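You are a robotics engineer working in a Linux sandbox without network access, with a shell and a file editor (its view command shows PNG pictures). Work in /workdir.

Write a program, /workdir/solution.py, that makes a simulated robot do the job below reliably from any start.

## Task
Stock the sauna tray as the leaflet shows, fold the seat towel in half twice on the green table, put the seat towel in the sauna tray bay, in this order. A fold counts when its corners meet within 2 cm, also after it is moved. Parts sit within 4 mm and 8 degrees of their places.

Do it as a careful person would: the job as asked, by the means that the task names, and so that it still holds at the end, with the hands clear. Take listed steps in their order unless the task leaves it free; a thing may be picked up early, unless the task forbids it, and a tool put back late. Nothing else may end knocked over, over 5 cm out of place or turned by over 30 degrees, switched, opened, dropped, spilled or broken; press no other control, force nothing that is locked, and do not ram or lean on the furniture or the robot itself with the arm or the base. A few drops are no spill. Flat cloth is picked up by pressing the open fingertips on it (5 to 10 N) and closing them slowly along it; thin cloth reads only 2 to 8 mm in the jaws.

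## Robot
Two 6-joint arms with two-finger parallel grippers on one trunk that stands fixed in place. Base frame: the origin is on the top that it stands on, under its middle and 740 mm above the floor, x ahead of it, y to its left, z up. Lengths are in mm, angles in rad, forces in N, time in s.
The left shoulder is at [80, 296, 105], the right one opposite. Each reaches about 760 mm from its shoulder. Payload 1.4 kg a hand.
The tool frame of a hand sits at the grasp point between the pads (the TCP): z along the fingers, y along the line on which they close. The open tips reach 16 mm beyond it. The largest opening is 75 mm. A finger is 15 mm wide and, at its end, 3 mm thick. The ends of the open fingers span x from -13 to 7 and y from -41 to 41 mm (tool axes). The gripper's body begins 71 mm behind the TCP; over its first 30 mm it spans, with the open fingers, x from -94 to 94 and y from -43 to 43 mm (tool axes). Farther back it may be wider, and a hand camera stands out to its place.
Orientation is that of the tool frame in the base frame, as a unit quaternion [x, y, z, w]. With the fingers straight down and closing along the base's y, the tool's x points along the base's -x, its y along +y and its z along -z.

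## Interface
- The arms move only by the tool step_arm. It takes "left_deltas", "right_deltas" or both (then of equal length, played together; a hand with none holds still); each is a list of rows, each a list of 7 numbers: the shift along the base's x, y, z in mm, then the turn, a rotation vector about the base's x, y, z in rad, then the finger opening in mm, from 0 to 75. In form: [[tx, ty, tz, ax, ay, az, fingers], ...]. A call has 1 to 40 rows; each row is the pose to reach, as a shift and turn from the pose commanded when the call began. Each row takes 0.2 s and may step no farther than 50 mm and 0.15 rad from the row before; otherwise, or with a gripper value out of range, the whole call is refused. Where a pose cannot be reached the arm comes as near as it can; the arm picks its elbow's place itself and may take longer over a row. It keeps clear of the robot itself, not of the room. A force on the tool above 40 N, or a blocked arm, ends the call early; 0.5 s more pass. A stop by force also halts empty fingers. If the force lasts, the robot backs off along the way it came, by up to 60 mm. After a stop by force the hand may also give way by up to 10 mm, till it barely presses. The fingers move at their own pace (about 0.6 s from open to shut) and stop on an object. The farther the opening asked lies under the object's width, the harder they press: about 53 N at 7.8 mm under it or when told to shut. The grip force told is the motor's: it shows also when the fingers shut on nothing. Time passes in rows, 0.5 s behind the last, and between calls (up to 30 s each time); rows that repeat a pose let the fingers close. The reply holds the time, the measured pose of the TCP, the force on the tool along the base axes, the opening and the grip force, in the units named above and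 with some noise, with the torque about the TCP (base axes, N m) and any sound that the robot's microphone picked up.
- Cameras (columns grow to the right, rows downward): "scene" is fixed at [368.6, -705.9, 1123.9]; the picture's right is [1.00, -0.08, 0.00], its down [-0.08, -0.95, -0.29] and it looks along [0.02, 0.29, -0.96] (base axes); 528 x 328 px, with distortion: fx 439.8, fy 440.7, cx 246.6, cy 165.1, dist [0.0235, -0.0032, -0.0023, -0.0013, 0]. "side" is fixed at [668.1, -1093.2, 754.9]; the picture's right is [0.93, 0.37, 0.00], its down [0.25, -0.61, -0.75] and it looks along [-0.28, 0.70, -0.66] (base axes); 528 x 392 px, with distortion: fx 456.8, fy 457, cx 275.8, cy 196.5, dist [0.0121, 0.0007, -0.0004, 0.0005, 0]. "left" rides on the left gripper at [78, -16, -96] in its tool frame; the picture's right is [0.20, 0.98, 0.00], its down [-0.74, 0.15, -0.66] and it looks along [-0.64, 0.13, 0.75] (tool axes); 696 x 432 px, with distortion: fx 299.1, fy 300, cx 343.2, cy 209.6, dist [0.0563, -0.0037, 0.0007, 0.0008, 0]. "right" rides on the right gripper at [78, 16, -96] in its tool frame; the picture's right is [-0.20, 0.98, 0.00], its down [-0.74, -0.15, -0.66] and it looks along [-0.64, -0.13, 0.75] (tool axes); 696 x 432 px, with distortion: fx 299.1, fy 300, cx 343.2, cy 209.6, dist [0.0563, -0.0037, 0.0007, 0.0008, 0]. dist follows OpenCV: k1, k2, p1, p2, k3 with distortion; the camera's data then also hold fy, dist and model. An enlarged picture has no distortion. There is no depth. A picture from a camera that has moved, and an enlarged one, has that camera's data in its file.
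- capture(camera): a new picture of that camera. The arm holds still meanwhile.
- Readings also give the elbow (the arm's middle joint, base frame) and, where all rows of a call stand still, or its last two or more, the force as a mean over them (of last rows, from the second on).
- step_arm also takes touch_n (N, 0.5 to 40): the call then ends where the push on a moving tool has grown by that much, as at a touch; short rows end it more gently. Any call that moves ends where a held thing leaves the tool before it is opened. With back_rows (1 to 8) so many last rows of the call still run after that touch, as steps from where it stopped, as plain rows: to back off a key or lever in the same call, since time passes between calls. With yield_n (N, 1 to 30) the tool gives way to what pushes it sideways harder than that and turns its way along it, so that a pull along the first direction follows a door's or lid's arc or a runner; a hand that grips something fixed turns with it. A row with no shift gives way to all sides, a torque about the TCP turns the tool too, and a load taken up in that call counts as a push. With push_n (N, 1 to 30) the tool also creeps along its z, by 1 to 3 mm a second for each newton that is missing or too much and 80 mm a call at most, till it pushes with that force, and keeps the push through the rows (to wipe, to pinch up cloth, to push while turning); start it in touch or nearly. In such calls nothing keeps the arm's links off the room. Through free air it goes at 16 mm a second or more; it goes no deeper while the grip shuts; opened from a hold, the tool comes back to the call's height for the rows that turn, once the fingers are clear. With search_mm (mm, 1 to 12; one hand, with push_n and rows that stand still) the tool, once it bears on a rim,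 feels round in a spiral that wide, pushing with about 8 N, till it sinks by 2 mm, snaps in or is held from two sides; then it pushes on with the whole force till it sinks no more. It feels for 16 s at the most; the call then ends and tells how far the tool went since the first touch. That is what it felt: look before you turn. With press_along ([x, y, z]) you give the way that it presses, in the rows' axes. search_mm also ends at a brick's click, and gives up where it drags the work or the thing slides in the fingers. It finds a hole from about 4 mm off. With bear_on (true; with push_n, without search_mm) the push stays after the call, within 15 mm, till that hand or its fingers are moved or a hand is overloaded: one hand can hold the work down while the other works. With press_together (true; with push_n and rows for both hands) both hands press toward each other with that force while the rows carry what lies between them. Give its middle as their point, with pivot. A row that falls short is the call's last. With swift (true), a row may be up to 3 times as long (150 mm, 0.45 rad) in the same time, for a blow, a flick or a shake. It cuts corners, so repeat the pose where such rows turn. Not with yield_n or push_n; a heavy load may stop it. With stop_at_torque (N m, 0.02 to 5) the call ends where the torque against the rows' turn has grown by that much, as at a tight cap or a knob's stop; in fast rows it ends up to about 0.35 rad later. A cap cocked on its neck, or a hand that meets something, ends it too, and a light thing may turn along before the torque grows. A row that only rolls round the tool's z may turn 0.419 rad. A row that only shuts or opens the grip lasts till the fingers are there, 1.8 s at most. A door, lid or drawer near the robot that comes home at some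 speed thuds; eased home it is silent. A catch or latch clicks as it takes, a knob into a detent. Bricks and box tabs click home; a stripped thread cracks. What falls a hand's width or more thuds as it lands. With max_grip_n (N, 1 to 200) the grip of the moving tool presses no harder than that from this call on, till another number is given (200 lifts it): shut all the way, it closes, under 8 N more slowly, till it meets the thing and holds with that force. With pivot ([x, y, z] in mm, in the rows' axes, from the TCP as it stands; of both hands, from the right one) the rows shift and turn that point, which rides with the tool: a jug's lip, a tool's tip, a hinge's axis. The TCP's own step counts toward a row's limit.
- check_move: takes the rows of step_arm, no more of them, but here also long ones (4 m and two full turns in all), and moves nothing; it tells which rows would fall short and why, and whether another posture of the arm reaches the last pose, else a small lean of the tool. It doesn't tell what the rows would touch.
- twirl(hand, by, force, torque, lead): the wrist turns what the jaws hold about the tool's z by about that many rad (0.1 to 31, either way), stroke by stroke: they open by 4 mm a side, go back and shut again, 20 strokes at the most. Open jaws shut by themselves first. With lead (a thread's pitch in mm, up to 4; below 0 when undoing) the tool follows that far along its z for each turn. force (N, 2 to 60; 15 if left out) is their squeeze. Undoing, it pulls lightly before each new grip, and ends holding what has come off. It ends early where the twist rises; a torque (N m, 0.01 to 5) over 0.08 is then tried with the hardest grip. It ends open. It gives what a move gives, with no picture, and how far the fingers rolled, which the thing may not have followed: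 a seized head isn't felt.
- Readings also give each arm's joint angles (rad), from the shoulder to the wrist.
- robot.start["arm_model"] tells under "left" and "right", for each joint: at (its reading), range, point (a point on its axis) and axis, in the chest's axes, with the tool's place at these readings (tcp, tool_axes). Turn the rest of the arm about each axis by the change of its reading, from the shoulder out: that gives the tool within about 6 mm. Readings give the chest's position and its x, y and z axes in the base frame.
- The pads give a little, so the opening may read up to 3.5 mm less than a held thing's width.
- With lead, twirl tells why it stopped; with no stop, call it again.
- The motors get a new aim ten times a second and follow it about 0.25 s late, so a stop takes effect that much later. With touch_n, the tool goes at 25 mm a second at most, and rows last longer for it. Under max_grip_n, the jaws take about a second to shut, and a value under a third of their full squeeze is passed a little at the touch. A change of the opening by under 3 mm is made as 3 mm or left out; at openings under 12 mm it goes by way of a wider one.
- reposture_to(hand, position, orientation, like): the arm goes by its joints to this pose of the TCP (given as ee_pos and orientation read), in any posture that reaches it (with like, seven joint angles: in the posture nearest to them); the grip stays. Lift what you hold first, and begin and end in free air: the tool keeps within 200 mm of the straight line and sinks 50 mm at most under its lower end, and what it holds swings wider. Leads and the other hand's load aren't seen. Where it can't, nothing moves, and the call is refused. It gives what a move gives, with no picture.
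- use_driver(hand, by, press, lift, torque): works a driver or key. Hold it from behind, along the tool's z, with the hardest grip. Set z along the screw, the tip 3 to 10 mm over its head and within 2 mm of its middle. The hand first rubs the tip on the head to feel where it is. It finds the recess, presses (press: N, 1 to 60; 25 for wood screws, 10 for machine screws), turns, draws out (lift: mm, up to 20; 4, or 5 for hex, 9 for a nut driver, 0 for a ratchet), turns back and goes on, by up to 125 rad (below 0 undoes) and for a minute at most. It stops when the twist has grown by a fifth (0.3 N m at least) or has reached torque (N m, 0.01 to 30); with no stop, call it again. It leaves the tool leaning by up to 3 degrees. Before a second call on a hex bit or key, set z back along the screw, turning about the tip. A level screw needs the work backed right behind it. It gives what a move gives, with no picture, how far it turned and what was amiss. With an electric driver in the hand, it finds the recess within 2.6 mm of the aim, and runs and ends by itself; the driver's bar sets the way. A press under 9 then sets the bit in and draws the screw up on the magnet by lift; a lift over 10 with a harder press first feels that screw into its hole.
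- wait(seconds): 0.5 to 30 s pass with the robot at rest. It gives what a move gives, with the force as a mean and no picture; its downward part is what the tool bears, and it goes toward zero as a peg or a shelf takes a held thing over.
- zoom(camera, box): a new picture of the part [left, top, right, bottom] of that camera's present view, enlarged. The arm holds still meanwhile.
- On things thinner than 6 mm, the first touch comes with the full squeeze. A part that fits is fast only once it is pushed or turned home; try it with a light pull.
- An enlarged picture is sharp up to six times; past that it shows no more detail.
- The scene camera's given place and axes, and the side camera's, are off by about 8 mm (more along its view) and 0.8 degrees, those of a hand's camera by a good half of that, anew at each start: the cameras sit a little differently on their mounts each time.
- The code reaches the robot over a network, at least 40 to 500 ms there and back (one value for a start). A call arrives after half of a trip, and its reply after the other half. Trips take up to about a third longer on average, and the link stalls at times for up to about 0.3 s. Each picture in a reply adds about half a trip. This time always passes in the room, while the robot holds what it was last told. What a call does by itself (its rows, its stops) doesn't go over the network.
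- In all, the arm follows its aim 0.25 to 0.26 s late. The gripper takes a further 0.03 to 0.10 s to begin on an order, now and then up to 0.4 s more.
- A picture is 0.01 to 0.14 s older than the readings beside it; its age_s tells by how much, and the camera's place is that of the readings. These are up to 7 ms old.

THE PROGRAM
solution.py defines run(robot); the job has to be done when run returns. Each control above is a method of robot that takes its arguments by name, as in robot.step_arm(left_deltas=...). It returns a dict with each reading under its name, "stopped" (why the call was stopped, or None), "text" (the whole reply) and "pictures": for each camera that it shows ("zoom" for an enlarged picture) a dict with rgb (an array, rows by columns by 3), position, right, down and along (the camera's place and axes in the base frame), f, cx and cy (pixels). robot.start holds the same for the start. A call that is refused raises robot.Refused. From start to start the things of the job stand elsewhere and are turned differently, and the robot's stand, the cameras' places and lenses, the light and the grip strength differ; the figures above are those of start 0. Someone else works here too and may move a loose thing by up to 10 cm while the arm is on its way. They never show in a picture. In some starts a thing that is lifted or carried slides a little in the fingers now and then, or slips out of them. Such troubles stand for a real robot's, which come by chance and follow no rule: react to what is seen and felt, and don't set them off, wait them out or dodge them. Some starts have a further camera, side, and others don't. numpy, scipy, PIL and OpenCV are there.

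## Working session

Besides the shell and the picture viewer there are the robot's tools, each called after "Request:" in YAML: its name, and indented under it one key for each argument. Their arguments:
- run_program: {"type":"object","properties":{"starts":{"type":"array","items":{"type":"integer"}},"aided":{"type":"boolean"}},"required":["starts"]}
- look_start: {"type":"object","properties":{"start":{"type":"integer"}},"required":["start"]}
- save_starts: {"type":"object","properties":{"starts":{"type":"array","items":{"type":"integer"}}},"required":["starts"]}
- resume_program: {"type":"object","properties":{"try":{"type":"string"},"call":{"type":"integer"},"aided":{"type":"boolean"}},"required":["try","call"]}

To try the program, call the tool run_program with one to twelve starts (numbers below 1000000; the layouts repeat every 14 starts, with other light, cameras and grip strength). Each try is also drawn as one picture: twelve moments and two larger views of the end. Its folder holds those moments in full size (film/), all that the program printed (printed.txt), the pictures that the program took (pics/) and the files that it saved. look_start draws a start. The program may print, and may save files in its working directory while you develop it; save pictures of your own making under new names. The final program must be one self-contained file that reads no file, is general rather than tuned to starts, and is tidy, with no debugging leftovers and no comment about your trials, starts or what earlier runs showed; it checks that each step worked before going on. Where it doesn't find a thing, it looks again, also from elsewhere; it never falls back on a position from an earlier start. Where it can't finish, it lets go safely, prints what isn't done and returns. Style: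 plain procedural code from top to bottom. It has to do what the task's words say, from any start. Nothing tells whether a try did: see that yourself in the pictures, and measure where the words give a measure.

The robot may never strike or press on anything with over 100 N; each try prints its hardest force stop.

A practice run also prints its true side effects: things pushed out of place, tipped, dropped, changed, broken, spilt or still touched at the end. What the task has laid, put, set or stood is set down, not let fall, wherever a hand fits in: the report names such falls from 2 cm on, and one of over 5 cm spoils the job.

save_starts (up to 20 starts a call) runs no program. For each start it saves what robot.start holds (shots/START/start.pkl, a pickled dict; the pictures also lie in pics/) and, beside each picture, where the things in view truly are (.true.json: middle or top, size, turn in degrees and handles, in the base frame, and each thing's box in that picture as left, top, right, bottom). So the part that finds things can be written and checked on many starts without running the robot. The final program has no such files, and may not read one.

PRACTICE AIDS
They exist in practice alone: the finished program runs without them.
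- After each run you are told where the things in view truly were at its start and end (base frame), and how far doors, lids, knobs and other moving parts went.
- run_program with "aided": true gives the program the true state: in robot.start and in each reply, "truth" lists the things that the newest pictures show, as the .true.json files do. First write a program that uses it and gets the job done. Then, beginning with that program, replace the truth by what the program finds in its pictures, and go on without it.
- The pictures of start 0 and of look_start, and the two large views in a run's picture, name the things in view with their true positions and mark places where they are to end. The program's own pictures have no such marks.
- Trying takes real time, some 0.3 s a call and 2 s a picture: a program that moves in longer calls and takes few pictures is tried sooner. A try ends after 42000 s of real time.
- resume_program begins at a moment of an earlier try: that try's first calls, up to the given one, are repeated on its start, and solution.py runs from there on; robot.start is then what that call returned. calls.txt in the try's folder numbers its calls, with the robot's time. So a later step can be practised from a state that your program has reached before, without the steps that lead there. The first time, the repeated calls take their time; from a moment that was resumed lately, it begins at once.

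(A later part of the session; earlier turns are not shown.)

```bash
cd /workdir/dev; cat dry.py; cat hooks.py | sed -n 1,200p | cut -c1-220
```

```text
# kinematic stand-in for the robot: no pictures, arms go where told
exec(open('/workdir/dev/load.py').read())
def dry(job,verbose=True):
    G=globals()
    def play(job,paths,openings=None,**o):
        job.reading=dict(job.reading); b={h:np.vstack(body_now(job,h))[None] for h in SIDE}; rs=[]
        for h,p in paths.items():
            op=np.broadcast_to((openings or {}).get(h,job.arms[h].opening),len(p))[-1]; job.arms[h].opening=op
            r,w=own_clearance(job,h,p,max(op,4),solids_but(job,'towel')); b[h]=w; job.room=min(getattr(job,'room',99),r.min())
            q=p[-1]
            if 'push_n' in o and len(set(np.round(p[:,0],6)))==1: q=joints_for(job,h,shift(0,0,min(0,24-true_links(job,h,q)[3][2,3]))@true_links(job,h,q)[3])
            job.reading[h+'_joint angles']=np.insert(q,2,0); job.reading[h+'_finger_gap']=op or job.dry_gap; job.reading[h+'_grasp_force']=55
            T=tool_now(job,h); rs.append('%s %s lean %.0f room %.0f'%(h[0],T[:3,3].round(),np.degrees(np.arccos(-T[2,2])),r.min()))
        job.pair=min(getattr(job,'pair',99),apart(b['left'],b['right']).min())
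        if verbose: print(len(p),' | '.join(rs),'pair %.0f'%apart(b['left'],b['right']).min())
    G['play']=play; job.dry_gap=4.3
def rect(T,sx,sy,layers):
    c=apply(T,np.array([[0,-sy/2,0],[sx,-sy/2,0],[sx,sy/2,0],[0,sy/2,0.]])); 
    P=np.vstack([np.linspace(a,b,int(norm(b-a)/2),endpoint=False) for a,b in zip(c,np.roll(c,-1,0))]); P[:,2]=5*layers
    return np.c_[P,np.ones(len(P))]


# ================= dev hooks
import pickle as _pk, time as _tm, traceback as _tb, functools as _ft
_NAMES={'pumice stone':'pumice stone','nail brush':'nail brush','soap':'tar soap bar','sand timer':'sauna sand timer','tar bottle':'tar shampoo bottle','birch bottle':'birch scent bottle','honey bottle':'sauna honey bott
_D=SimpleNamespace(calls=[],events=[],truth={},fresh={},job=None,t=0,lines=[],states={})
def _f(x,n=1): return ' '.join(('%%.%df'%n)%v for v in np.ravel(x))
def _log(*a):
    s='%d t%.0f '%(len(_D.calls),_D.t)+' '.join(map(str,a)); _D.lines.append(s)
def _trim():
    try:
        import ctypes; ctypes.CDLL(None).malloc_trim(0)
    except Exception: pass
class _Robot:
    def __init__(s,robot): s.robot=robot; s.start=robot.start; s.Refused=robot.Refused
    def __getattr__(s,name):
        def call(**kw):
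            _trim()
            r=getattr(s.robot,name)(**kw)
            keep={k:v for k,v in r.items() if k!='pictures'}
            keep['pictures']={c:{k:v for k,v in p.items() if k!='rgb'} for c,p in (r.get('pictures') or {}).items()}
            _D.calls.append((name,kw,keep)); _D.t=r.get('t',_D.t)
            if r.get('truth') is not None and r.get('pictures'):
                _D.fresh={t['name']:t for t in r['truth']}; _D.truth.update(_D.fresh)
            if name=='step_arm':
                opts={k:v for k,v in kw.items() if 'deltas' not in k and k!='press_along'}
                for h in SIDE:
                    if h+'_deltas' in kw:
                        _log('  step',h[0],len(kw[h+'_deltas']),'d',_f(kw[h+'_deltas'][-1][:3]),'at',_f(r[h+'_ee_pos'],0),'F',_f(r[h+'_force'],0),'gap',r[h+'_finger_gap'],r[h+'_grasp_force'],opts or '',(r['stopped'] or '
            return r
        return call
def _name(thing): return 'tray' if thing is TRAY else 'leaflet' if thing is LEAFLET else [n for n,p in PARTS.items() if p is thing][0]
def _wrap(name,after=None,before=None):
    f=globals()[name]
    def g(*a,**k):
        if before: before(*a,**k)
        r=f(*a,**k)
        if after: after(r,*a,**k)
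        return r
    globals()[name]=g
def _after_look(v,job,camera,points=None): v.call=len(_D.calls); v.camera=camera; _D.events.append(('look',v.call,camera,v.pose.copy(),v.scale,np.packbits(v.hidden)))
def _after_locate(r,view,thing,expected,doubt):
    n=_name(thing); t=_D.fresh.get(_NAMES.get(n,'sauna tray' if n=='tray' else '')); err=''
    if t: err='err '+_f(middle_of(thing,r.pose)-t['centre'])
    d=to_vector(inv(expected)@r.pose)
    _D.events.append(('locate',view.call,n,expected,doubt,r,np.packbits(view.hidden),view.floor))
    _log('  locate',view.call,view.camera,n,'col %.2f share %.2f'%(r.colour,r.share),'moved',_f(d[:3]),'|',_f(np.degrees(d[3:])),err)
_wrap('look',_after_look); _wrap('locate',_after_locate)
_wrap('fit_edges',lambda r,view,thing,*a: setattr(_D,'share',r[2]))
def _after_fit(r,job,s,hand='right'): _log(' fit','share %.2f'%_D.share,hand,r[1],len(s),_f(np.degrees(job.arms[hand].errors[:6])),'|',_f(job.arms[hand].errors[6:12]),'tray',_f(r[0][:2,3]))
_wrap('fit_arm',_after_fit)
def _after_plan(p,job,name):
    G=p.grasp; _log('PLAN',p.name,'pocket' if p.pocket else 'relay','%.0f t%d h%d w%d'%(p.score,np.degrees(np.arctan2(-G[2,0],-G[2,2])),G[2,3],p.width))
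_wrap('plan_step',_after_plan)
def _after_tray(r,job):
    _D.events.append(('tray',len(_D.calls),r)); name=job.load and job.load.name
    if name: _log(' tray',_f((r-job.tray)[:3,3]),'foot',_f((inv(r@shift(*PARTS[name].pocket,30))@load_pose(job))[:3,3]),'tilt',_f(np.degrees(to_vector(inv(r)@load_pose(job))[3:])))
_wrap('see_tray',_after_tray)
def _before_held(job,*a,**k): _D.held=job.load.held.copy()
def _after_held(view,job,*a,**k):
    view=SimpleNamespace(call=len(_D.calls))
    name=job.load.name; pose=load_pose(job); t=_D.fresh.get(_NAMES[name]); d=to_vector(job.load.held@inv(_D.held))
    _D.events.append(('locate',view.call,name,tool_now(job,'right')@_D.held,None,SimpleNamespace(pose=pose)))
    _log('  held',view.call,name,'moved',_f(d[:3]),'|',_f(np.degrees(d[3:])),'err',_f(middle_of(PARTS[name],pose)-t['centre']) if t else '')
_wrap('see_load',_after_held,_before_held)
_D.tip=None
def _before_tip(job,seat,side): _D.tip=job.tray@seat; _D.trace=[]; _D.held0=job.load.held.copy()
def _after_tip(r,job,seat,side):
    _log('TIP',job.load.name,_f(side[:2]),'depth %.1f'%r,'dz %.1f'%((load_pose(job)-tool_now(job,'right')@_D.held0)[2,3]),'|'.join(_D.trace[-4:])); _D.tip=None
_wrap('tip_in',_after_tip,_before_tip)
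def _after_play(r,job,*a,**k):
    if _D.tip is not None and job.load: _D.trace.append(_f((inv(_D.tip)@load_pose(job))[:3,3]*[1,1,-1]+[0,0,25],0)+' F%.0f'%job.reading['right_force'][2]+('*' if r else ''))
_wrap('play',_after_play)
_wrap('seat_merits',lambda r,job,name,tray:_log('seated',name,_f(r,2)))
_print=print
def print(*a):
    _log('SAY',*a); _print(*a); e=__import__('sys').exc_info()[1]
    if e is not None and not isinstance(e,Trouble): _log('CRASH',' < '.join(l.strip().replace('File "solution.py", line ','') for l in _tb.format_exc().split('\n')[::-1] if l and (', line' in l or l[0]!=' ') and ' in g' 
def _snap(label):
    def f(job,*a,**k):
        _log(label.upper(),*[x for x in a if isinstance(x,str)])
        _D.states[len(_D.calls),label]=_pk.dumps({k:v for k,v in vars(job).items() if k not in('robot','cameras','reading')})
    return f
for _n in ('survey','calibrate','stock','look_over','take','set_down','insert','let_go','find_parts','recover'): _wrap(_n,before=_snap(_n))
_wrap('match_arms',lambda r,job,s:_log('match',r,_f(np.degrees(job.arms['left'].errors[:6])),'|',_f(job.arms['left'].errors[6:12])))
def _towel():
    t=_D.fresh.get('seat towel')
    return 'TRUE '+' | '.join(_f(c,0) for c in t['own_corners'])+' open %s'%t.get('lies_open') if t and 'own_corners' in t else ''
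def _after_outline(edge,job,views,*a):
    hand=' '.join('%s%d'%(v.camera[0],v.call) for v in views)
    _D.events.append(('outline',len(_D.calls),edge)); _log(' outline',hand,len(edge),_towel())
_wrap('towel_outline',_after_outline)
def _after_corner(c,edge,*a):
    _D.events.append(('corner',len(_D.calls),c)); t=_D.fresh.get('seat towel'); err=''
    if t and 'own_corners' in t:
        d=c.point-np.array(t['own_corners']); i=norm(d,axis=1).argmin(); err='true#%d err %s'%(i,_f(d[i]))
    _log(' corner',_f(c.point[:2],0),'square' if c.square else 'BLUNT','%.0f'%np.degrees(np.arccos(c.edges[0]@c.edges[1])),'runs',c.runs,err)
_wrap('farthest',_after_corner); _wrap('tips_of',lambda r,e:[_after_corner(c,e) for c in r[:6]])
def _peek(job,label='',at=(290,-20,0),size=330):
    look(job,'scene',grid([at[0]-size,at[0]+size],[at[1]-size,at[1]+size],[0])); _log('PEEK',label,_towel())
for _n in ('pinch','release','take_tip','place_frames','spread','stretch','lay_out','let_down','first_fold','second_fold','smooth_fold','inspect_fold','stow','fold_towel','prepare_desk','free_hands'):
    if _n in globals(): _wrap(_n,before=_snap(_n))
_wrap('pinch',lambda r,job,p:_log('PINCHED',p.hand,gap(job,p.hand),_f((tool_now(job,p.hand)-p.poses[-1])[:3,3]),'yaw %.0f'%np.degrees(heading(p.poses[-1][:3,1])-np.pi/2),'lean %.0f'%np.degrees(np.arccos(min(1,-p.poses[-1
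_wrap('find_mount',lambda r,job,h:_log('MOUNT',h,'share %.2f'%_D.share,_f(job.arms[h].mount[:3,3])))
_wrap('begin',lambda job,robot: setattr(_D,'job',job))
def _resume(robot,folder,n):
    rec=_pk.load(open('/workdir/runs/'+folder+'/rec.pkl','rb'))
    key=[k for k in rec['states'] if k[0]<=n][-1]
    job=SimpleNamespace(**_pk.loads(rec['states'][key])); job.robot=robot; _D.job=job
    _D.calls+=[('old',{},{'pictures':{}})]*n; _D.states[n,'resume']=rec['states'][key]
    job.cameras={c:make_view(robot.capture(camera=c)['pictures'][c]) for c in ('scene','left','right')}
    import glob
    for i,c in enumerate(job.cameras):
        p=dict(rec['calls'][i][2]['pictures'][c],rgb=cv2.imread(glob.glob('/workdir/runs/%s/pics/%03d_%s.png'%(folder,i+1,c))[0])[:,:,::-1]); job.cameras[c].green=make_view(p).green
    job.reading=robot.wait(seconds=0.5)
    for h in SIDE: job.arms[h].opening=0 if job.reading[h+'_grasp_force']>10 else min(75,job.reading[h+'_finger_gap'])
    return job
_run0=run
def run(robot):
    t0=_tm.process_time()
    try: globals().get("_main",_run0)(_Robot(robot))
    except Exception:
        _log('CRASH',' < '.join(l.strip().replace('File "solution.py", line ','') for l in _tb.format_exc().split('\n')[::-1] if l and (', line' in l or l[0]!=' ') and ' in g' not in l)); _print(_tb.format_exc().strip().
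    _log('END cpu %.0f rss %d'%(_tm.process_time()-t0,__import__('resource').getrusage(0).ru_maxrss/1024),len(_D.job.stocked)); _print(_D.lines[-1])
    open('log.txt','w').write('\n'.join(_D.lines)+'\n')
    _pk.dump({'start':{k:v for k,v in robot.start.items() if k!='pictures'},'calls':_D.calls,'events':_D.events,'states':_D.states},open('rec.pkl','wb'))
```

```bash
cd /workdir && wc -l dev/src/*.py && cat dev/src/92_spreading.py
```

```text
   127 dev/src/10_geometry.py
    28 dev/src/15_body.py
   144 dev/src/20_things.py
   265 dev/src/30_vision.py
   164 dev/src/40_arms.py
   168 dev/src/50_planning.py
   405 dev/src/60_survey.py
   195 dev/src/70_grasps.py
   415 dev/src/80_stocking.py
   330 dev/src/90_cloth.py
   206 dev/src/92_spreading.py
   175 dev/src/95_folding.py
    54 dev/src/99_run.py
  2676 total


# ---------------------------------------------------------------- spreading the towel

# Where over the desk the towel hangs, the left hand's heading there, and the rolls that a hand may take on the way.
HANG_X, HANG_Z, HANG_YAW = 75, 410, -1.05
ROLLS = np.linspace(-1.9, 1.9, 13)


def desk_place(job, hand):
    return (inv(job.desk) @ tool_now(job, hand))[:3, 3]


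def half_span(job):
    return norm(desk_place(job, "left") - desk_place(job, "right")) / 2


def pull(job):
    """The force that draws the hands together."""
    return np.subtract(job.reading["right_force"], job.reading["left_force"]) @ job.desk[:3, 1] / 2


def edge_frame(tips):
    """The frame on the table midway between the left and right hand's tips; x is square to the edge, ahead of the hands."""
    left, right = tips["left"].point, tips["right"].point
    return shift(*(left + right)[:2] / 2, 0) @ turn(2, heading(left - right) - np.pi / 2)


def corners_of(edge, frame, end):
    """For each hand, the outline's corner on its side, at the frame's near end (-1) or far end (1)."""
    return {hand: farthest(edge, frame[:3, :3] @ [end, -SIDE[hand], 0]) for hand in SIDE}


def span(tips):
    return norm(tips["left"].point - tips["right"].point)


def unlike_hem(edge, tips, first, second):
    """How unlike a short edge of the towel the outline is, from one of its tips on to another."""
    steps = [(tip.index - first.index) % len(edge) for tip in (second, *tips)]
    return min(abs(2 * steps[0] - TOWEL_SIDES[0]) / 25, 2) + 0.8 * min(sum(0 < step < steps[0] for step in steps), 2)


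def hoist_costs(job, places):
    """The ways to lift the towel from each hand's place to where it hangs, in steps at which the hands may roll.

    Gives each hand's poses by step and roll, and what the best way on costs by step and both hands' rolls.
    """
    flat = {hand: complex(*apply(inv(job.desk), place[None])[0, :2]) for hand, place in places.items()}
    middle, share = np.mean(list(flat.values())) + 1e-6, np.clip(np.arange(-2, 13) / 12, 0, 1)
    poses, own, bodies = {}, dict.fromkeys(SIDE, np.zeros((1, 1))), {hand: np.vstack(body_now(job, hand))[None, None] for hand in SIDE}
    for hand, place in places.items():
        offset = flat[hand] - middle
        way = middle + share * (HANG_X - middle) + offset * (-SIDE[hand] * 1j * min(abs(offset), 125) / offset) ** share
        points = apply(job.desk, np.c_[way.real, way.imag, np.linspace(place[2] + 35, HANG_Z, len(share))])[:, None]
        yaws = heading(points - arm_foot(hand)) + ROLLS
        poses[hand] = tool_at(points, yaws, 0)
        room, bodies[hand] = own_clearance(job, hand, within_reach(job, hand, poses[hand]), 5, solids_but(job))
        astray = yaws - heading(job.desk[:3, 0]) + SIDE[hand] * HANG_YAW
        own[hand] = np.maximum(12 - room, 0) ** 2 + astray ** 2 * (0.1 + 100 * (share[:, None] == 1))
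    bodies = [np.broadcast_to(body, (len(share), *body.shape[1:])) for body in bodies.values()]
    between = np.array([apart(left[:, None], right) for left, right in zip(*bodies)])
    costs = own["left"][:, :, None] + own["right"][:, None] + np.maximum(ARM_GAP + 16 - between, 0) ** 2
    for step in reversed(range(len(share) - 1)):
        costs[step] += cv2.erode(costs[step + 1], None)
    return poses, costs


def nearest_roll(poses, tool):
    return (poses[0, :, :3, 1] @ tool[:3, 1]).argmax()


def hoist(job, hands):
    """Lift the towel till it hangs from the hands, which roll on the way so as to keep apart."""
    poses, costs = hoist_costs(job, {hand: tool_now(job, hand)[:3, 3] for hand in hands})
    rolls = [[nearest_roll(poses[hand], tool_now(job, hand)) if hand in hands else 0 for hand in SIDE]]
    cells = np.argwhere(costs[0] >= 0)
    for cost in costs[1:]:
        rolls.append(cells[np.where(abs(cells - rolls[-1]).max(1) < 2, cost.ravel(), np.inf).argmin()])
    draw(job, {hand: poses[hand][np.arange(len(costs)), roll] for hand, roll in zip(SIDE, np.transpose(rolls)) if hand in hands}, 30)


def pinches_in_reach(job, hand, edge, tips):
    """For each tip at or close to which the hand has room to pinch: the tip, what it is worth, and the ways to pinch it."""
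    for tip in tips:
        merit = 0.3 * tip.merit - sum(norm((tip.point - place)[:2]) < 55 for place in job.shunned)
        for aside in (0, 14, -14, 24, -24):
            with suppress(Trouble):
                spot = corner_at(edge, (tip.index + aside) % len(edge))
                plans = plan_pinches(job, hand, spot, across(spot.inward), 31)
                if plans[0].score > 0:
                    yield tip, merit - 0.02 * abs(aside) + job.rng.uniform(0, 0.3), plans
                    break


def best_together(job, lefts, rights):
    """The score of the best two of these pinches from which the hands can lift the towel, and the two."""
    poses, costs = hoist_costs(job, {plan.hand: plan.poses[-1, :3, 3] for plan in (lefts[0], rights[0])})
    rolls, bodies = [], []
    for hand, plans in zip(SIDE, (lefts, rights)):
        rolls.append([nearest_roll(poses[hand], plan.poses[-1]) for plan in plans])
        tools = shift(0, 0, [0, 60 * (hand == "right")]) @ [plan.poses[[-1, 0]] for plan in plans]
        bodies.append(own_clearance(job, hand, joints_for(job, hand, tools), 40, [])[1].reshape(len(plans), -1, 4))
    cost = costs[0][np.ix_(*rolls)] + 3 * np.maximum(ARM_GAP + 16 - apart(bodies[0][:, None], bodies[1]), 0) ** 2
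    scores = 0.07 * np.add.outer([plan.score for plan in lefts], [plan.score for plan in rights]) - cost / 200
    i, j = np.unravel_index(scores.argmax(), scores.shape)
    return scores[i, j], [lefts[i], rights[j]]


def choose_pinches(job, edge):
    """A pinch for each hand, most likely at the two ends of a short edge; or for one hand if no two can be made."""
    found, pairs = tips_of(edge), []
    options = {hand: list(pinches_in_reach(job, hand, edge, found[:8])) for hand in SIDE}
    choices = [(merit + 0.07 * plans[0].score - 5, plans[:1]) for hand in SIDE for _, merit, plans in options[hand]]
    for (left, left_merit, lefts), (right, right_merit, rights) in product(*options.values()):
        tips = {"left": lefts[0].tip, "right": rights[0].tip}
        askew = np.arccos(edge_frame(tips)[:3, 0] @ job.desk[:3, 0])
        unlike = min(unlike_hem(edge, found, left, right), unlike_hem(edge, found, right, left))
        if span(tips) > 170 and askew < 2:
            pairs.append((left_merit + right_merit - 0.2 * askew - unlike, lefts, rights))
    for merit, lefts, rights in sorted(pairs, key=lambda pair: -pair[0])[:8]:
        score, plans = best_together(job, lefts, rights)
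        choices.append((merit + score, plans))
    if not choices:
        raise Trouble("the towel lies out of reach")
    return max(choices, key=lambda choice: choice[0])[1]


def stretch(job):
    """Part the hands till the cloth that hangs from them holds them back. Gives half their distance."""
    lags, slack = [], pull(job)
    while half_span(job) < 250 and pull(job) < slack + 6 and (len(lags) < 2 or lags[-1] < 7):
        wanted = half_span(job) + 14
        sweep(job, abreast(SIDE, wanted, [(HANG_X, HANG_Z, 0)]), 8)
        lags.append(wanted - half_span(job))
    sweep(job, abreast(SIDE, half_span(job) - sum(lags[-2:]) - 6, [(HANG_X, HANG_Z, 0)]))
    return half_span(job)


def abreast(hands, half, stops):
    """The ways of hands that go side by side, at twice half apart, through stops of x, z and tilt."""
    return {hand: np.array([(x, -SIDE[hand] * half, z, -SIDE[hand] * HANG_YAW, tilt) for x, z, tilt in stops]) for hand in hands}


def trails(job, hands):
    """Whether the towel's lower end covers the table behind the hands, in its full width."""
    places = apply(job.desk, grid(np.arange(160, 241, 10), np.arange(-120, 121, 10), [0]))
    return sum(sample(np.float32(view.bare), project(view, places)).mean() for view in (look(job, hand) for hand in hands)) < 0.15


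def lay_out(job, hands):
    """Let the towel hang from the hands, and draw it away from the robot so that its lower part trails on the table.

    The length for which there is no room goes into a pleat, and the held edge comes to lie flat beyond that.
    If it is longer than a short edge, it is laid aside, so that the towel's right edge can be taken next.
    A towel that hangs doubled is too short to trail; it is drawn out from lower down, to be taken elsewhere next.
    """
    hoist(job, hands)
    half, job.shunned = min(stretch(job), 175) if len(hands) == 2 else 0, []
    sweep(job, abreast(hands, half, [(HANG_X, 385, 0), (190, 335, 0), (275, 285, 0)]))
    ways = abreast(hands, half, [(285, 200, 0.1), (220, 90, 0.2), (235, 50, 0.3), (290, 34, 0.3)])
    if 2 * half > TOWEL_SIDES[0]:
        ways["left"][:, :2] = [(240, 200), (170, 220), (140, 225), (130, 230)]
        ways["right"][:, :2] = [(275, -90), (255, 20), (250, 45), (250, 60)]
    elif half < 125 or not trails(job, hands):
        ways = abreast(hands, half, [(HANG_X, 400, 0), (60, 330, 0), (285, 130, 0.1), (260, 70, 0.2), (290, 34, 0.3)])
        job.shunned = [apply(job.desk, way[:, :3])[-1] for way in ways.values()]
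    sweep(job, ways)
    let_down(job, {hand: job.desk[:3, :3] @ [-1, SIDE[hand], 0] for hand in hands})


def free_hands(job, lifted=45):
    """Lay out what the hands have lifted of the towel so high, with one hand if both can't; let go, and park the arms."""
    hands = sorted((hand for hand in SIDE if tool_now(job, hand)[2, 3] > lifted), key=lambda hand: gap(job, hand))
    for count in (2, 1, 0, 0):
        hands = [hand for hand in hands if holds_cloth(job, hand)][:count]
        for step, hand in product((release, park), SIDE):
            job.arms[hand].sheets = 1
            if hand not in hands:
                with suppress(Trouble):
                    step(job, hand)
        if hands:
            with suppress(Trouble):
                lay_out(job, hands)


def spread(job):
    """Lay the towel out till a short edge lies straight, with both its corners flat, towards the robot. Gives the corners."""
    for attempt in range(7):
        for edge in islice(towel_outlines(job), 2):
            corners = corners_of(edge, job.desk, -1)
            hem = inv(job.desk) @ edge_frame(corners)
            if (attempt and all(corner.square and corner.runs.min() > 50 for corner in corners.values())
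                    and abs(span(corners) - TOWEL_SIDES[0]) < 18 and hem[0, 0] > 0.9 and hem[0, 3] < 160):
                return corners
        try:
            plans = choose_pinches(job, edge)
            for plan in plans:
                job.shunned.append(plan.tip.point)
                take_tip(job, plan.hand, plan.tip, plan.yaw, crumpled=True)
                job.shunned.pop()
            lay_out(job, [plan.hand for plan in plans])
        except Trouble as trouble:
            print(f"Trying again: {trouble}.")
            free_hands(job, 0 if attempt % 3 == 2 else 120)
    raise Trouble("the towel would not lie flat")
```

```bash
cd /workdir && cat dev/src/90_cloth.py
```

```text
# ---------------------------------------------------------------- seeing the towel

TOWEL_SIDES, TOWEL_THICKNESS = np.array([335.0, 390.0]), 5.0


def towel_outline(job, views, layers=1):
    """The outline that all the views allow the towel, anticlockwise: rows 2 mm apart of x, y, z and if it is a true edge."""
    origin, size, maps = np.array([-150, -750]), (950, 1150), []
    for view in views:
        mask, blind = towel_mask(job, view)
        masks = 255 * np.dstack([mask | blind, blind, cv2.dilate(blind, np.ones((9, 9)), borderValue=1)])
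        for height in (0.3, layers + 0.3):
            plane = view.lens @ (inv(view.pose) @ shift(*origin, height * TOWEL_THICKNESS))[:3, [0, 1, 3]]
            maps.append(cv2.warpPerspective(masks, plane, size, flags=cv2.WARP_INVERSE_MAP | cv2.INTER_LINEAR, borderValue=(255,) * 3) > 127)
    possible, blind, doubtful = np.moveaxis(np.all(maps, 0), 2, 0)
    outlines = cv2.findContours(np.uint8(patches(possible & ~blind, 3) > 0), cv2.RETR_EXTERNAL, cv2.CHAIN_APPROX_NONE)[0]
    cells = max(outlines, key=cv2.contourArea, default=np.zeros((0, 1, 2)))[::-1, 0]
    if len(cells) < 80:
        raise Trouble("the towel is not to be seen")
    rows = np.c_[cv2.blur(np.float32(cells), (1, 3)) + origin, np.full(len(cells), layers * TOWEL_THICKNESS), ~doubtful[cells[:, 1], cells[:, 0]]]
    along = np.r_[0, np.cumsum(norm(np.diff(rows[:, :2], axis=0), axis=1))]
    return np.stack([np.interp(np.arange(0, along[-1], 2), along, column) for column in rows.T], 1)


def corner_at(edge, index):
    """The corner near a point of the outline: its place, its two edges' directions, and how far each runs straight."""
    lines, runs = [], []
    for way in (-1, 1):
        rows = edge[(index + way * np.arange(6, 110)) % len(edge)]
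        dx, dy, x, y = cv2.fitLine(np.float32(rows[:20, :2]), cv2.DIST_HUBER, 0, 0.01, 0.01)[:, 0]
        start, direction = np.array([x, y, rows[0, 2]]), np.array([dx, dy, 0]) * np.sign((rows[19] - rows[0])[:2] @ [dx, dy])
        off = norm(np.cross(rows[:, :3] - start, direction), axis=1)
        lines.append((start, direction))
        runs.append(12 + 2 * np.cumprod((off < 3 + 0.2 * np.arange(len(rows))) & (rows[:, 3] > 0.5)).sum())
    (a, along_a), (b, along_b) = lines
    point = a + along_a * np.linalg.lstsq(np.c_[along_a, -along_b], b - a, rcond=None)[0][0]
    inward = unit(np.cross([0, 0, 1], edge[(index + 14) % len(edge), :3] - edge[index - 14, :3]))
    square = abs(along_a @ along_b) < 0.35 and norm(point - edge[index, :3]) < 12 and min(runs) > 35
    return SimpleNamespace(point=point if square else edge[index, :3], index=index, square=square, runs=np.array(runs),
                           layers=round(point[2] / TOWEL_THICKNESS), edges=np.array([along_a, along_b]),
                           inward=unit(along_a + along_b) if square else inward,
                           merit=square - 2 * abs(along_a @ along_b) + min(*runs, 80) / 80)


def farthest(edge, direction):
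    """The corner that sticks out most in a direction."""
    return corner_at(edge, np.where(edge[:, 3] > 0.5, edge[:, :3] @ direction, -np.inf).argmax())


def tips_of(edge):
    """The corners of the outline, the most like a corner of the towel's own first."""
    back, ahead = unit(edge[:, :3] - np.roll(edge, 12, 0)[:, :3]), unit(np.roll(edge, -12, 0)[:, :3] - edge[:, :3])
    bend = np.arctan2(np.cross(back, ahead)[:, 2], (back * ahead).sum(1))
    peaks = np.flatnonzero((bend > 0.7) & (bend == np.max([np.roll(bend, k) for k in range(-15, 16)], 0)) & (edge[:, 3] > 0.5))
    return sorted((corner_at(edge, index) for index in peaks), key=lambda tip: -tip.merit)


# ---------------------------------------------------------------- handling cloth

YAW_PLAY = np.array([0, 0.15, -0.15, 0.3, -0.3])
# The least opening that the shut fingers read with so many sheets of the towel between them.
LEAST_GAP = {1: 1.0, 2: 3.0, 4: 8.3}
# The hand reaches the bay only when tipped so far. It takes the folded towel at the same tilt, so as not to shear the layers.
STOW_TILT = 0.3


def within_reach(job, hand, poses, leans=np.arange(0, 1.8, 0.02)):
    """Joint readings for the poses, each tipped outward as far as it takes to reach it."""
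    places = poses[..., None, :3, 3]
    outward = shift(*np.moveaxis(places, -1, 0)) @ turn(2, heading(places - arm_foot(hand)))
    q = joints_for(job, hand, outward @ turn(1, -leans) @ inv(outward) @ poses[..., None, :, :])
    first = np.minimum(joint_room(q, 4), np.interp(places[..., 2], [250, 400], [0.08, 0.14])).argmax(-1)
    return np.take_along_axis(q, first[..., None, None], -2)[..., 0, :]


def overlook(job, hand, points):
    """Take a hand's camera to where it sees as many of the points as it can, from as steeply above as it can."""
    near = np.clip(0.7 * norm(np.ptp(points, axis=0)), 220, 380)
    postures = viewpoints(job, hand, points.mean(0), near, near + 240, points)
    score = outlook(true_links(job, hand, postures)[3] @ mount(job, hand), points) - 0.03 * abs(postures - joints_now(job, hand)).sum(1)
    travel(job, hand, postures[(score + job.rng.uniform(0, 0.05, len(score))).argmax()], 14)


def roomiest(job, xs, ys, yaws, stops, enough):
    """Of these frames on the table, one near the middle in which the hands have enough room at their stops.

    A stop gives x, y, z, heading, tilt and sway.
    """
    places, room = grid(xs, ys, yaws), enough
    frames = shift(places[:, 0], places[:, 1], 0) @ turn(2, places[:, 2])
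    for hand in SIDE:
        for *point, yaw, tilt, sway in stops[hand]:
            q = within_reach(job, hand, frames @ tool_at(point, yaw, tilt) @ turn(0, sway), np.arange(0, 0.3, 0.03))
            room = np.minimum(room, own_clearance(job, hand, q, 30, solids_but(job))[0])
    return frames[(room - abs(places - places.mean(0)) @ [0.1, 0.1, 30]).argmax()]


def press_down(job, hand, pose, opening):
    """Bring the open fingers down to about this pose, till they press on what lies there."""
    follow(job, {hand: straight(job, hand, shift(0, 0, 32) @ pose, shift(0, 0, 14) @ pose)}, 10, {hand: opening})
    settle(job, hand, shift(0, 0, 14) @ pose, 1.5, 2)
    for rows in (8, 4, 4, 4):
        height = tool_now(job, hand)[2, 3]
        set_fingers(job, hand, [opening] * rows, **PRESS)
        if height - tool_now(job, hand)[2, 3] < 1.5:
            break


def feel_table(job, hand, places):
    """Touch the table at one of the places that the hand's camera shows to be bare, and correct the arm's height by that."""
    overlook(job, hand, places)
    view = look(job, hand)
    note_room(job, view)
    bare = sample(cv2.blur(np.float32(likeness(view, "table") > 0.6) * (1 - view.hidden), (41, 41)), project(view, places)[:, None])[:, 0]
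    poses = tool_at(places + [0, 0, TIP_LENGTH], heading(places - arm_foot(hand)), 0)
    above = joints_for(job, hand, shift(0, 0, 45) @ poses)
    best = (300 * bare + np.minimum(clearance(job, hand, above, 14, solids_but(job)), 40) - 0.1 * norm(places - places.mean(0), axis=1)).argmax()
    travel(job, hand, above[best])
    press_down(job, hand, poses[best], 14)
    job.arms[hand].errors[8] -= np.clip(tool_now(job, hand)[2, 3] - TIP_LENGTH, -9, 9)
    follow(job, {hand: straight(job, hand, shift(0, 0, 70) @ poses[best])})


def prepare_desk(job):
    """Look round the table in front of the robot, learn the left arm's errors, and choose where to work.

    The towel is spread on the desk, and folded on the bench; the x of both frames points away from the robot.
    """
    overlook(job, "right", places_round((300, 120), 150, 150))
    note_room(job, look(job, "right"))
    calibrate_left(job, np.array([330, -150, 0]))
    job.wall_foot = job.wall_foot[::4]
    feel_table(job, "left", places_round((200, 70), 120, 20))
    job.towel = None
    place_frames(job)


def place_frames(job):
    job.desk = roomiest(job, np.arange(130, 171, 10), np.arange(-160, -79, 10), [0.1, 0.2, 0.3],
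                        {"left": [(70, 150, 16, -2.5, 0, 0), (310, 170, 40, -1.05, 0.3, 0)],
                         "right": [(70, -150, 16, -1.4, 0, 0), (310, -170, 40, 1.05, 0.3, 0)]}, 15)
    job.bench = roomiest(job, np.arange(80, 161, 8), np.arange(-160, -79, 8), np.arange(-0.55, -0.24, 0.05),
                         {"left": [(24, 26, 34, -0.93, 0.35, -0.16), (24, 177, 23, -2.3, 0.47, -0.36),
                                   (318, 197, 45, -0.55, 0.38, 0.3), (305, 207, 111, -0.55, 0.38, 0.3)],
                          "right": [(-20, 22, 64, 1.57, 0.1, 0.1), (55, 23, 40, 1.57, 0.2, 0.27), (325, 42, 40, 1.57, 0.2, -0.07)]}, 30)


def holds_cloth(job, hand, sheets=1):
    return LEAST_GAP[sheets] < gap(job, hand) < 35 and job.arms[hand].opening == 0


def glide(job, goals, step=22):
    """Move along straight lines through each hand's poses, if there is room."""
    paths, bodies = {}, {hand: np.vstack(body_now(job, hand))[None] for hand in SIDE}
    for hand, poses in goals.items():
        corners = [tool_now(job, hand), *poses]
        paths[hand] = within_reach(job, hand, np.vstack([blend(a, b, 8) for a, b in zip(corners, corners[1:])]))
        room, bodies[hand] = own_clearance(job, hand, paths[hand], gap(job, hand), solids_but(job))
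        room = np.minimum(room, (bodies[hand][..., 2] - bodies[hand][..., 3]).min(-1))
        if room.min() < min(room[0], 0) - 3:
            raise Trouble(f"no room for the {hand} arm to move the towel")
    between = apart(bodies["left"], bodies["right"])
    if between.min() < -ARM_GAP:
        raise Trouble("the arms would meet")
    follow(job, paths, step)


def draw(job, goals, step=22):
    """Glide with the cloth in the fingers."""
    glide(job, goals, step)
    if not all(holds_cloth(job, hand, job.arms[hand].sheets) for hand in goals):
        raise Trouble("the towel slipped out of the fingers")


def sweep(job, ways, step=22):
    """Take the cloth through each hand's stops: x, y, z, heading and tilt in the desk's frame."""
    draw(job, {hand: job.desk @ tool_at(stops[:, :3], *stops[:, 3:].T) for hand, stops in ways.items()}, step)


def plan_pinches(job, hand, tip, yaws, depth, further=0, pleat=0):
    """Ways to pinch the cloth so deep inside a tip of its outline, the best first; the first headings are liked best.

    The inner fingertip pins the cloth. The outer one runs along the table and scoops the edge up against it,
    for which the hand leans more as the fingers close. The pin may lie further along the closing line, or up on a pleat.
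    """
    pressed = 2.7 * tip.layers + pleat
    openings = np.r_[np.linspace(min(depth + further + 20, 75), 13 + tip.layers, 7 + 2 * tip.layers), 2.5 * tip.layers][:, None]
    sway = np.minimum(pressed / openings, 0.16 * tip.layers + pleat / 40)
    rank, tilt = grid(np.arange(len(yaws)), np.arange(0, 0.81, 0.1)).T
    pins = tool_at((tip.point + depth * tip.inward) * [1, 1, 0], np.take(yaws, rank.astype(int)), tilt)
    side = np.sign(pins[:, :3, 1] @ tip.inward)
    poses = shift(0, 0, pressed + 7 * np.sin(tilt)) @ pins @ shift(0, side * further, 0) @ turn(0, -side * sway)
    poses = poses @ shift(0, -side * openings / 2, -TIP_LENGTH)
    q = joints_for(job, hand, shift(0, 0, [[8], [45], [8]]) @ poses[[0, 0, -1]])
    room = np.min([clearance(job, hand, postures, opening, solids_but(job))
                   for postures, opening in zip(q, [openings[0, 0], 75, openings[-1, 0]])], 0)
    score = np.where(room > 0, np.minimum(room, 6) - 8 * abs(tilt - STOW_TILT * (tip.layers == 4)) - 0.7 * rank, -np.inf)
    if not np.isfinite(score.max()):
        raise Trouble(f"the {hand} hand has no room to pinch the towel")
    order = best_few(score, len(score))
    return [SimpleNamespace(hand=hand, tip=tip, yaw=yaws[int(rank[i])], poses=poses[:, i], openings=openings[:, 0], score=score[i])
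            for i in order[np.sort(np.unique(rank[order], return_index=True)[1])]]


def across(direction):
    """Headings at which the fingers close about along a direction, the truest first."""
    return heading(direction) + grid([0, -0.35, 0.35, -0.7, 0.7], [-np.pi / 2, np.pi / 2]).sum(1)


def pinch(job, plan):
    """Press the open fingertips on the cloth and close them along it.

    The plan gains the grip: the pose in which the shut fingers stand on the cloth as it lay.
    """
    hand, start = plan.hand, plan.poses[0]
    press_down(job, hand, start, plan.openings[0])
    plan.grip = shift(*(tool_now(job, hand) - start)[:2, 3], 0) @ plan.poses[-1]
    play(job, {hand: reachable(job, hand, plan.poses[:-1] @ inv(start) @ tool_now(job, hand))}, {hand: plan.openings[:-1]}, **PRESS)
    play(job, {hand: reachable(job, hand, plan.poses[[-1] * 3] @ inv(plan.poses[-2]) @ tool_now(job, hand))}, {hand: 0}, max_grip_n=200)
    if job.reading[hand + "_grasp_force"] < 32:
        for force in (40, 200):
            set_fingers(job, hand, [0], max_grip_n=force)


def let_down(job, inwards):
    """Open the fingers outward, clear of the lower layers, so that the corners fall flat; then lift the hands off."""
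    openings, poses = np.linspace(14, 44, 4), {}
    for hand, inward in inwards.items():
        tool = tool_now(job, hand)
        way = -np.sign(inward @ tool[:3, 1]) * tool[:3, 1]
        poses[hand] = shift(*np.outer(way * [1, 1, -1] + [0, 0, 0.15], (openings - 4) / 2)) @ tool
    play(job, {hand: within_reach(job, hand, path) for hand, path in poses.items()}, dict.fromkeys(inwards, openings))
    glide(job, {hand: [shift(0, 0, 45) @ path[-1] @ shift(0, 0, -20)] for hand, path in poses.items()}, 14)


def release(job, hand):
    """Lower any cloth in the fingers to the table, open them and lift them off."""
    tool = tool_now(job, hand)
    if holds_cloth(job, hand) and tool[2, 3] > 45:
        with suppress(Trouble):
            glide(job, {hand: [tool_at([*tool[:2, 3], 32 + ground(job, tool[:3, 3])], heading(tool[:3, 1]) - np.pi / 2, 0)]}, 14)
    if job.arms[hand].opening < 20:
        set_fingers(job, hand, [20, 30, 40])
    if tool_now(job, hand)[2, 3] < 80:
        follow(job, {hand: within_reach(job, hand, shift(0, 0, np.arange(0, 76, 15)) @ tool_now(job, hand))}, 15)


def towel_outlines(job, layers=1):
    """Outlines of the towel by the scene camera, then with one hand's camera added after the other, then by these alone."""
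    for hand in SIDE:
        park(job, hand)
    views = [view_towel(job)]
    for hand in ("right", "left"):
        edge = towel_outline(job, views, layers)
        yield edge
        overlook(job, hand, edge[::20, :3] + 20 * unit(edge[::20, :3] - edge[:, :3].mean(0)))
        views.append(look(job, hand))
        note_room(job, views[-1])
        park(job, hand)
    yield towel_outline(job, views, layers)
    yield towel_outline(job, views[1:], layers)


def nearby_tip(job, hand, tip, layers):
    """A tip of the towel as the camera of a hand that stands close to it sees it."""
    edge = towel_outline(job, [look(job, hand)], layers)
    away = norm(edge[:, :3] - tip.point, axis=1)
    closer = corner_at(edge, np.where((edge[:, 3] > 0.5) & (away < 55), edge[:, :3] @ tip.inward + 0.25 * away, np.inf).argmin())
    if away[closer.index] > 45:
        raise Trouble("the towel is no longer where it was")
    if layers > 1:
        closer.inward = tip.inward
    return closer if closer.square or not tip.square or edge[away < 25, 3].all() else tip


def closer_look(job, hand, tip, yaw):
    """Take a hand, from above, to where it could pinch a tip of the towel. Gives the tip as its camera sees it from there."""
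    if not holds_cloth(job, OTHER[hand]):
        park(job, OTHER[hand])
    way = within_reach(job, hand, shift(0, 0, [45, 60, 75, 90, 105]) @ plan_pinches(job, hand, tip, yaw + YAW_PLAY, 33)[0].poses[0])
    room = clearance(job, hand, way, 75, solids_but(job))
    way = way[:np.cumprod(room > min(room[0], 15) - 1).sum()]
    travel(job, hand, way[-1], 75)
    follow(job, {hand: np.vstack([joints_now(job, hand), way[::-1]])})
    return nearby_tip(job, hand, tip, tip.layers)


def feel_pleat(job, plan, depth):
    """Press on the outer fingertip, then on the inner one. Gives how much higher the cloth bears that than flat cloth would."""
    heights = []
    for pleat in (9, -2.7):
        press_down(job, plan.hand, plan_pinches(job, plan.hand, plan.tip, plan.yaw + YAW_PLAY, depth, 0, pleat)[0].poses[0], plan.openings[0])
        heights.append(apply(tool_now(job, plan.hand), grid([0], plan.openings[0] * np.array([-0.5, 0.5]), [TIP_LENGTH]))[:, 2].min())
    return np.clip(heights[1] - heights[0] - 2, 0, 9)


def tease(job, plan, depth):
    """Draw a tip of the towel out from under a pleat with the inner fingertip. Gives the pinch as it then is to be."""
    hand, yaws, way = plan.hand, plan.yaw + YAW_PLAY, -35 * plan.tip.inward
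    drawn = SimpleNamespace(**{**vars(plan.tip), "point": plan.tip.point + way})
    try:
        plan_pinches(job, hand, drawn, yaws, depth, 6)
        start = plan_pinches(job, hand, plan.tip, yaws, 14, 0, -2.7)[0]
    except Trouble:
        return plan
    press_down(job, hand, start.poses[0], start.openings[0])
    play(job, paced({hand: straight(job, hand, shift(*way) @ tool_now(job, hand))}, 5), **PRESS)
    release(job, hand)
    return plan_pinches(job, hand, closer_look(job, hand, drawn, plan.yaw), yaws, depth)[0]


def take_tip(job, hand, tip, yaw, sheets=1, crumpled=False):
    """Pinch the towel by a tip of its outline, till so many sheets are felt in the fingers. Gives the plan that worked."""
    for depth in np.array([26, 33, 40]) + 5 * tip.layers:
        tip = closer_look(job, hand, tip, yaw)
        plan = plan_pinches(job, hand, tip, yaw + YAW_PLAY, depth, 21 * (sheets > 1))[0]
        if crumpled:
            pleat = feel_pleat(job, plan, depth)
            if pleat > 2.2:
                plan = tease(job, plan, depth)
                tip, pleat = plan.tip, feel_pleat(job, plan, depth)
            plan = plan_pinches(job, hand, tip, plan.yaw + YAW_PLAY, depth, 0, pleat)[0]
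        pinch(job, plan)
        if holds_cloth(job, hand, sheets):
            job.arms[hand].sheets = min(sheets, 2)
            return plan
        release(job, hand)
    raise Trouble("the fingers missed the towel")
```

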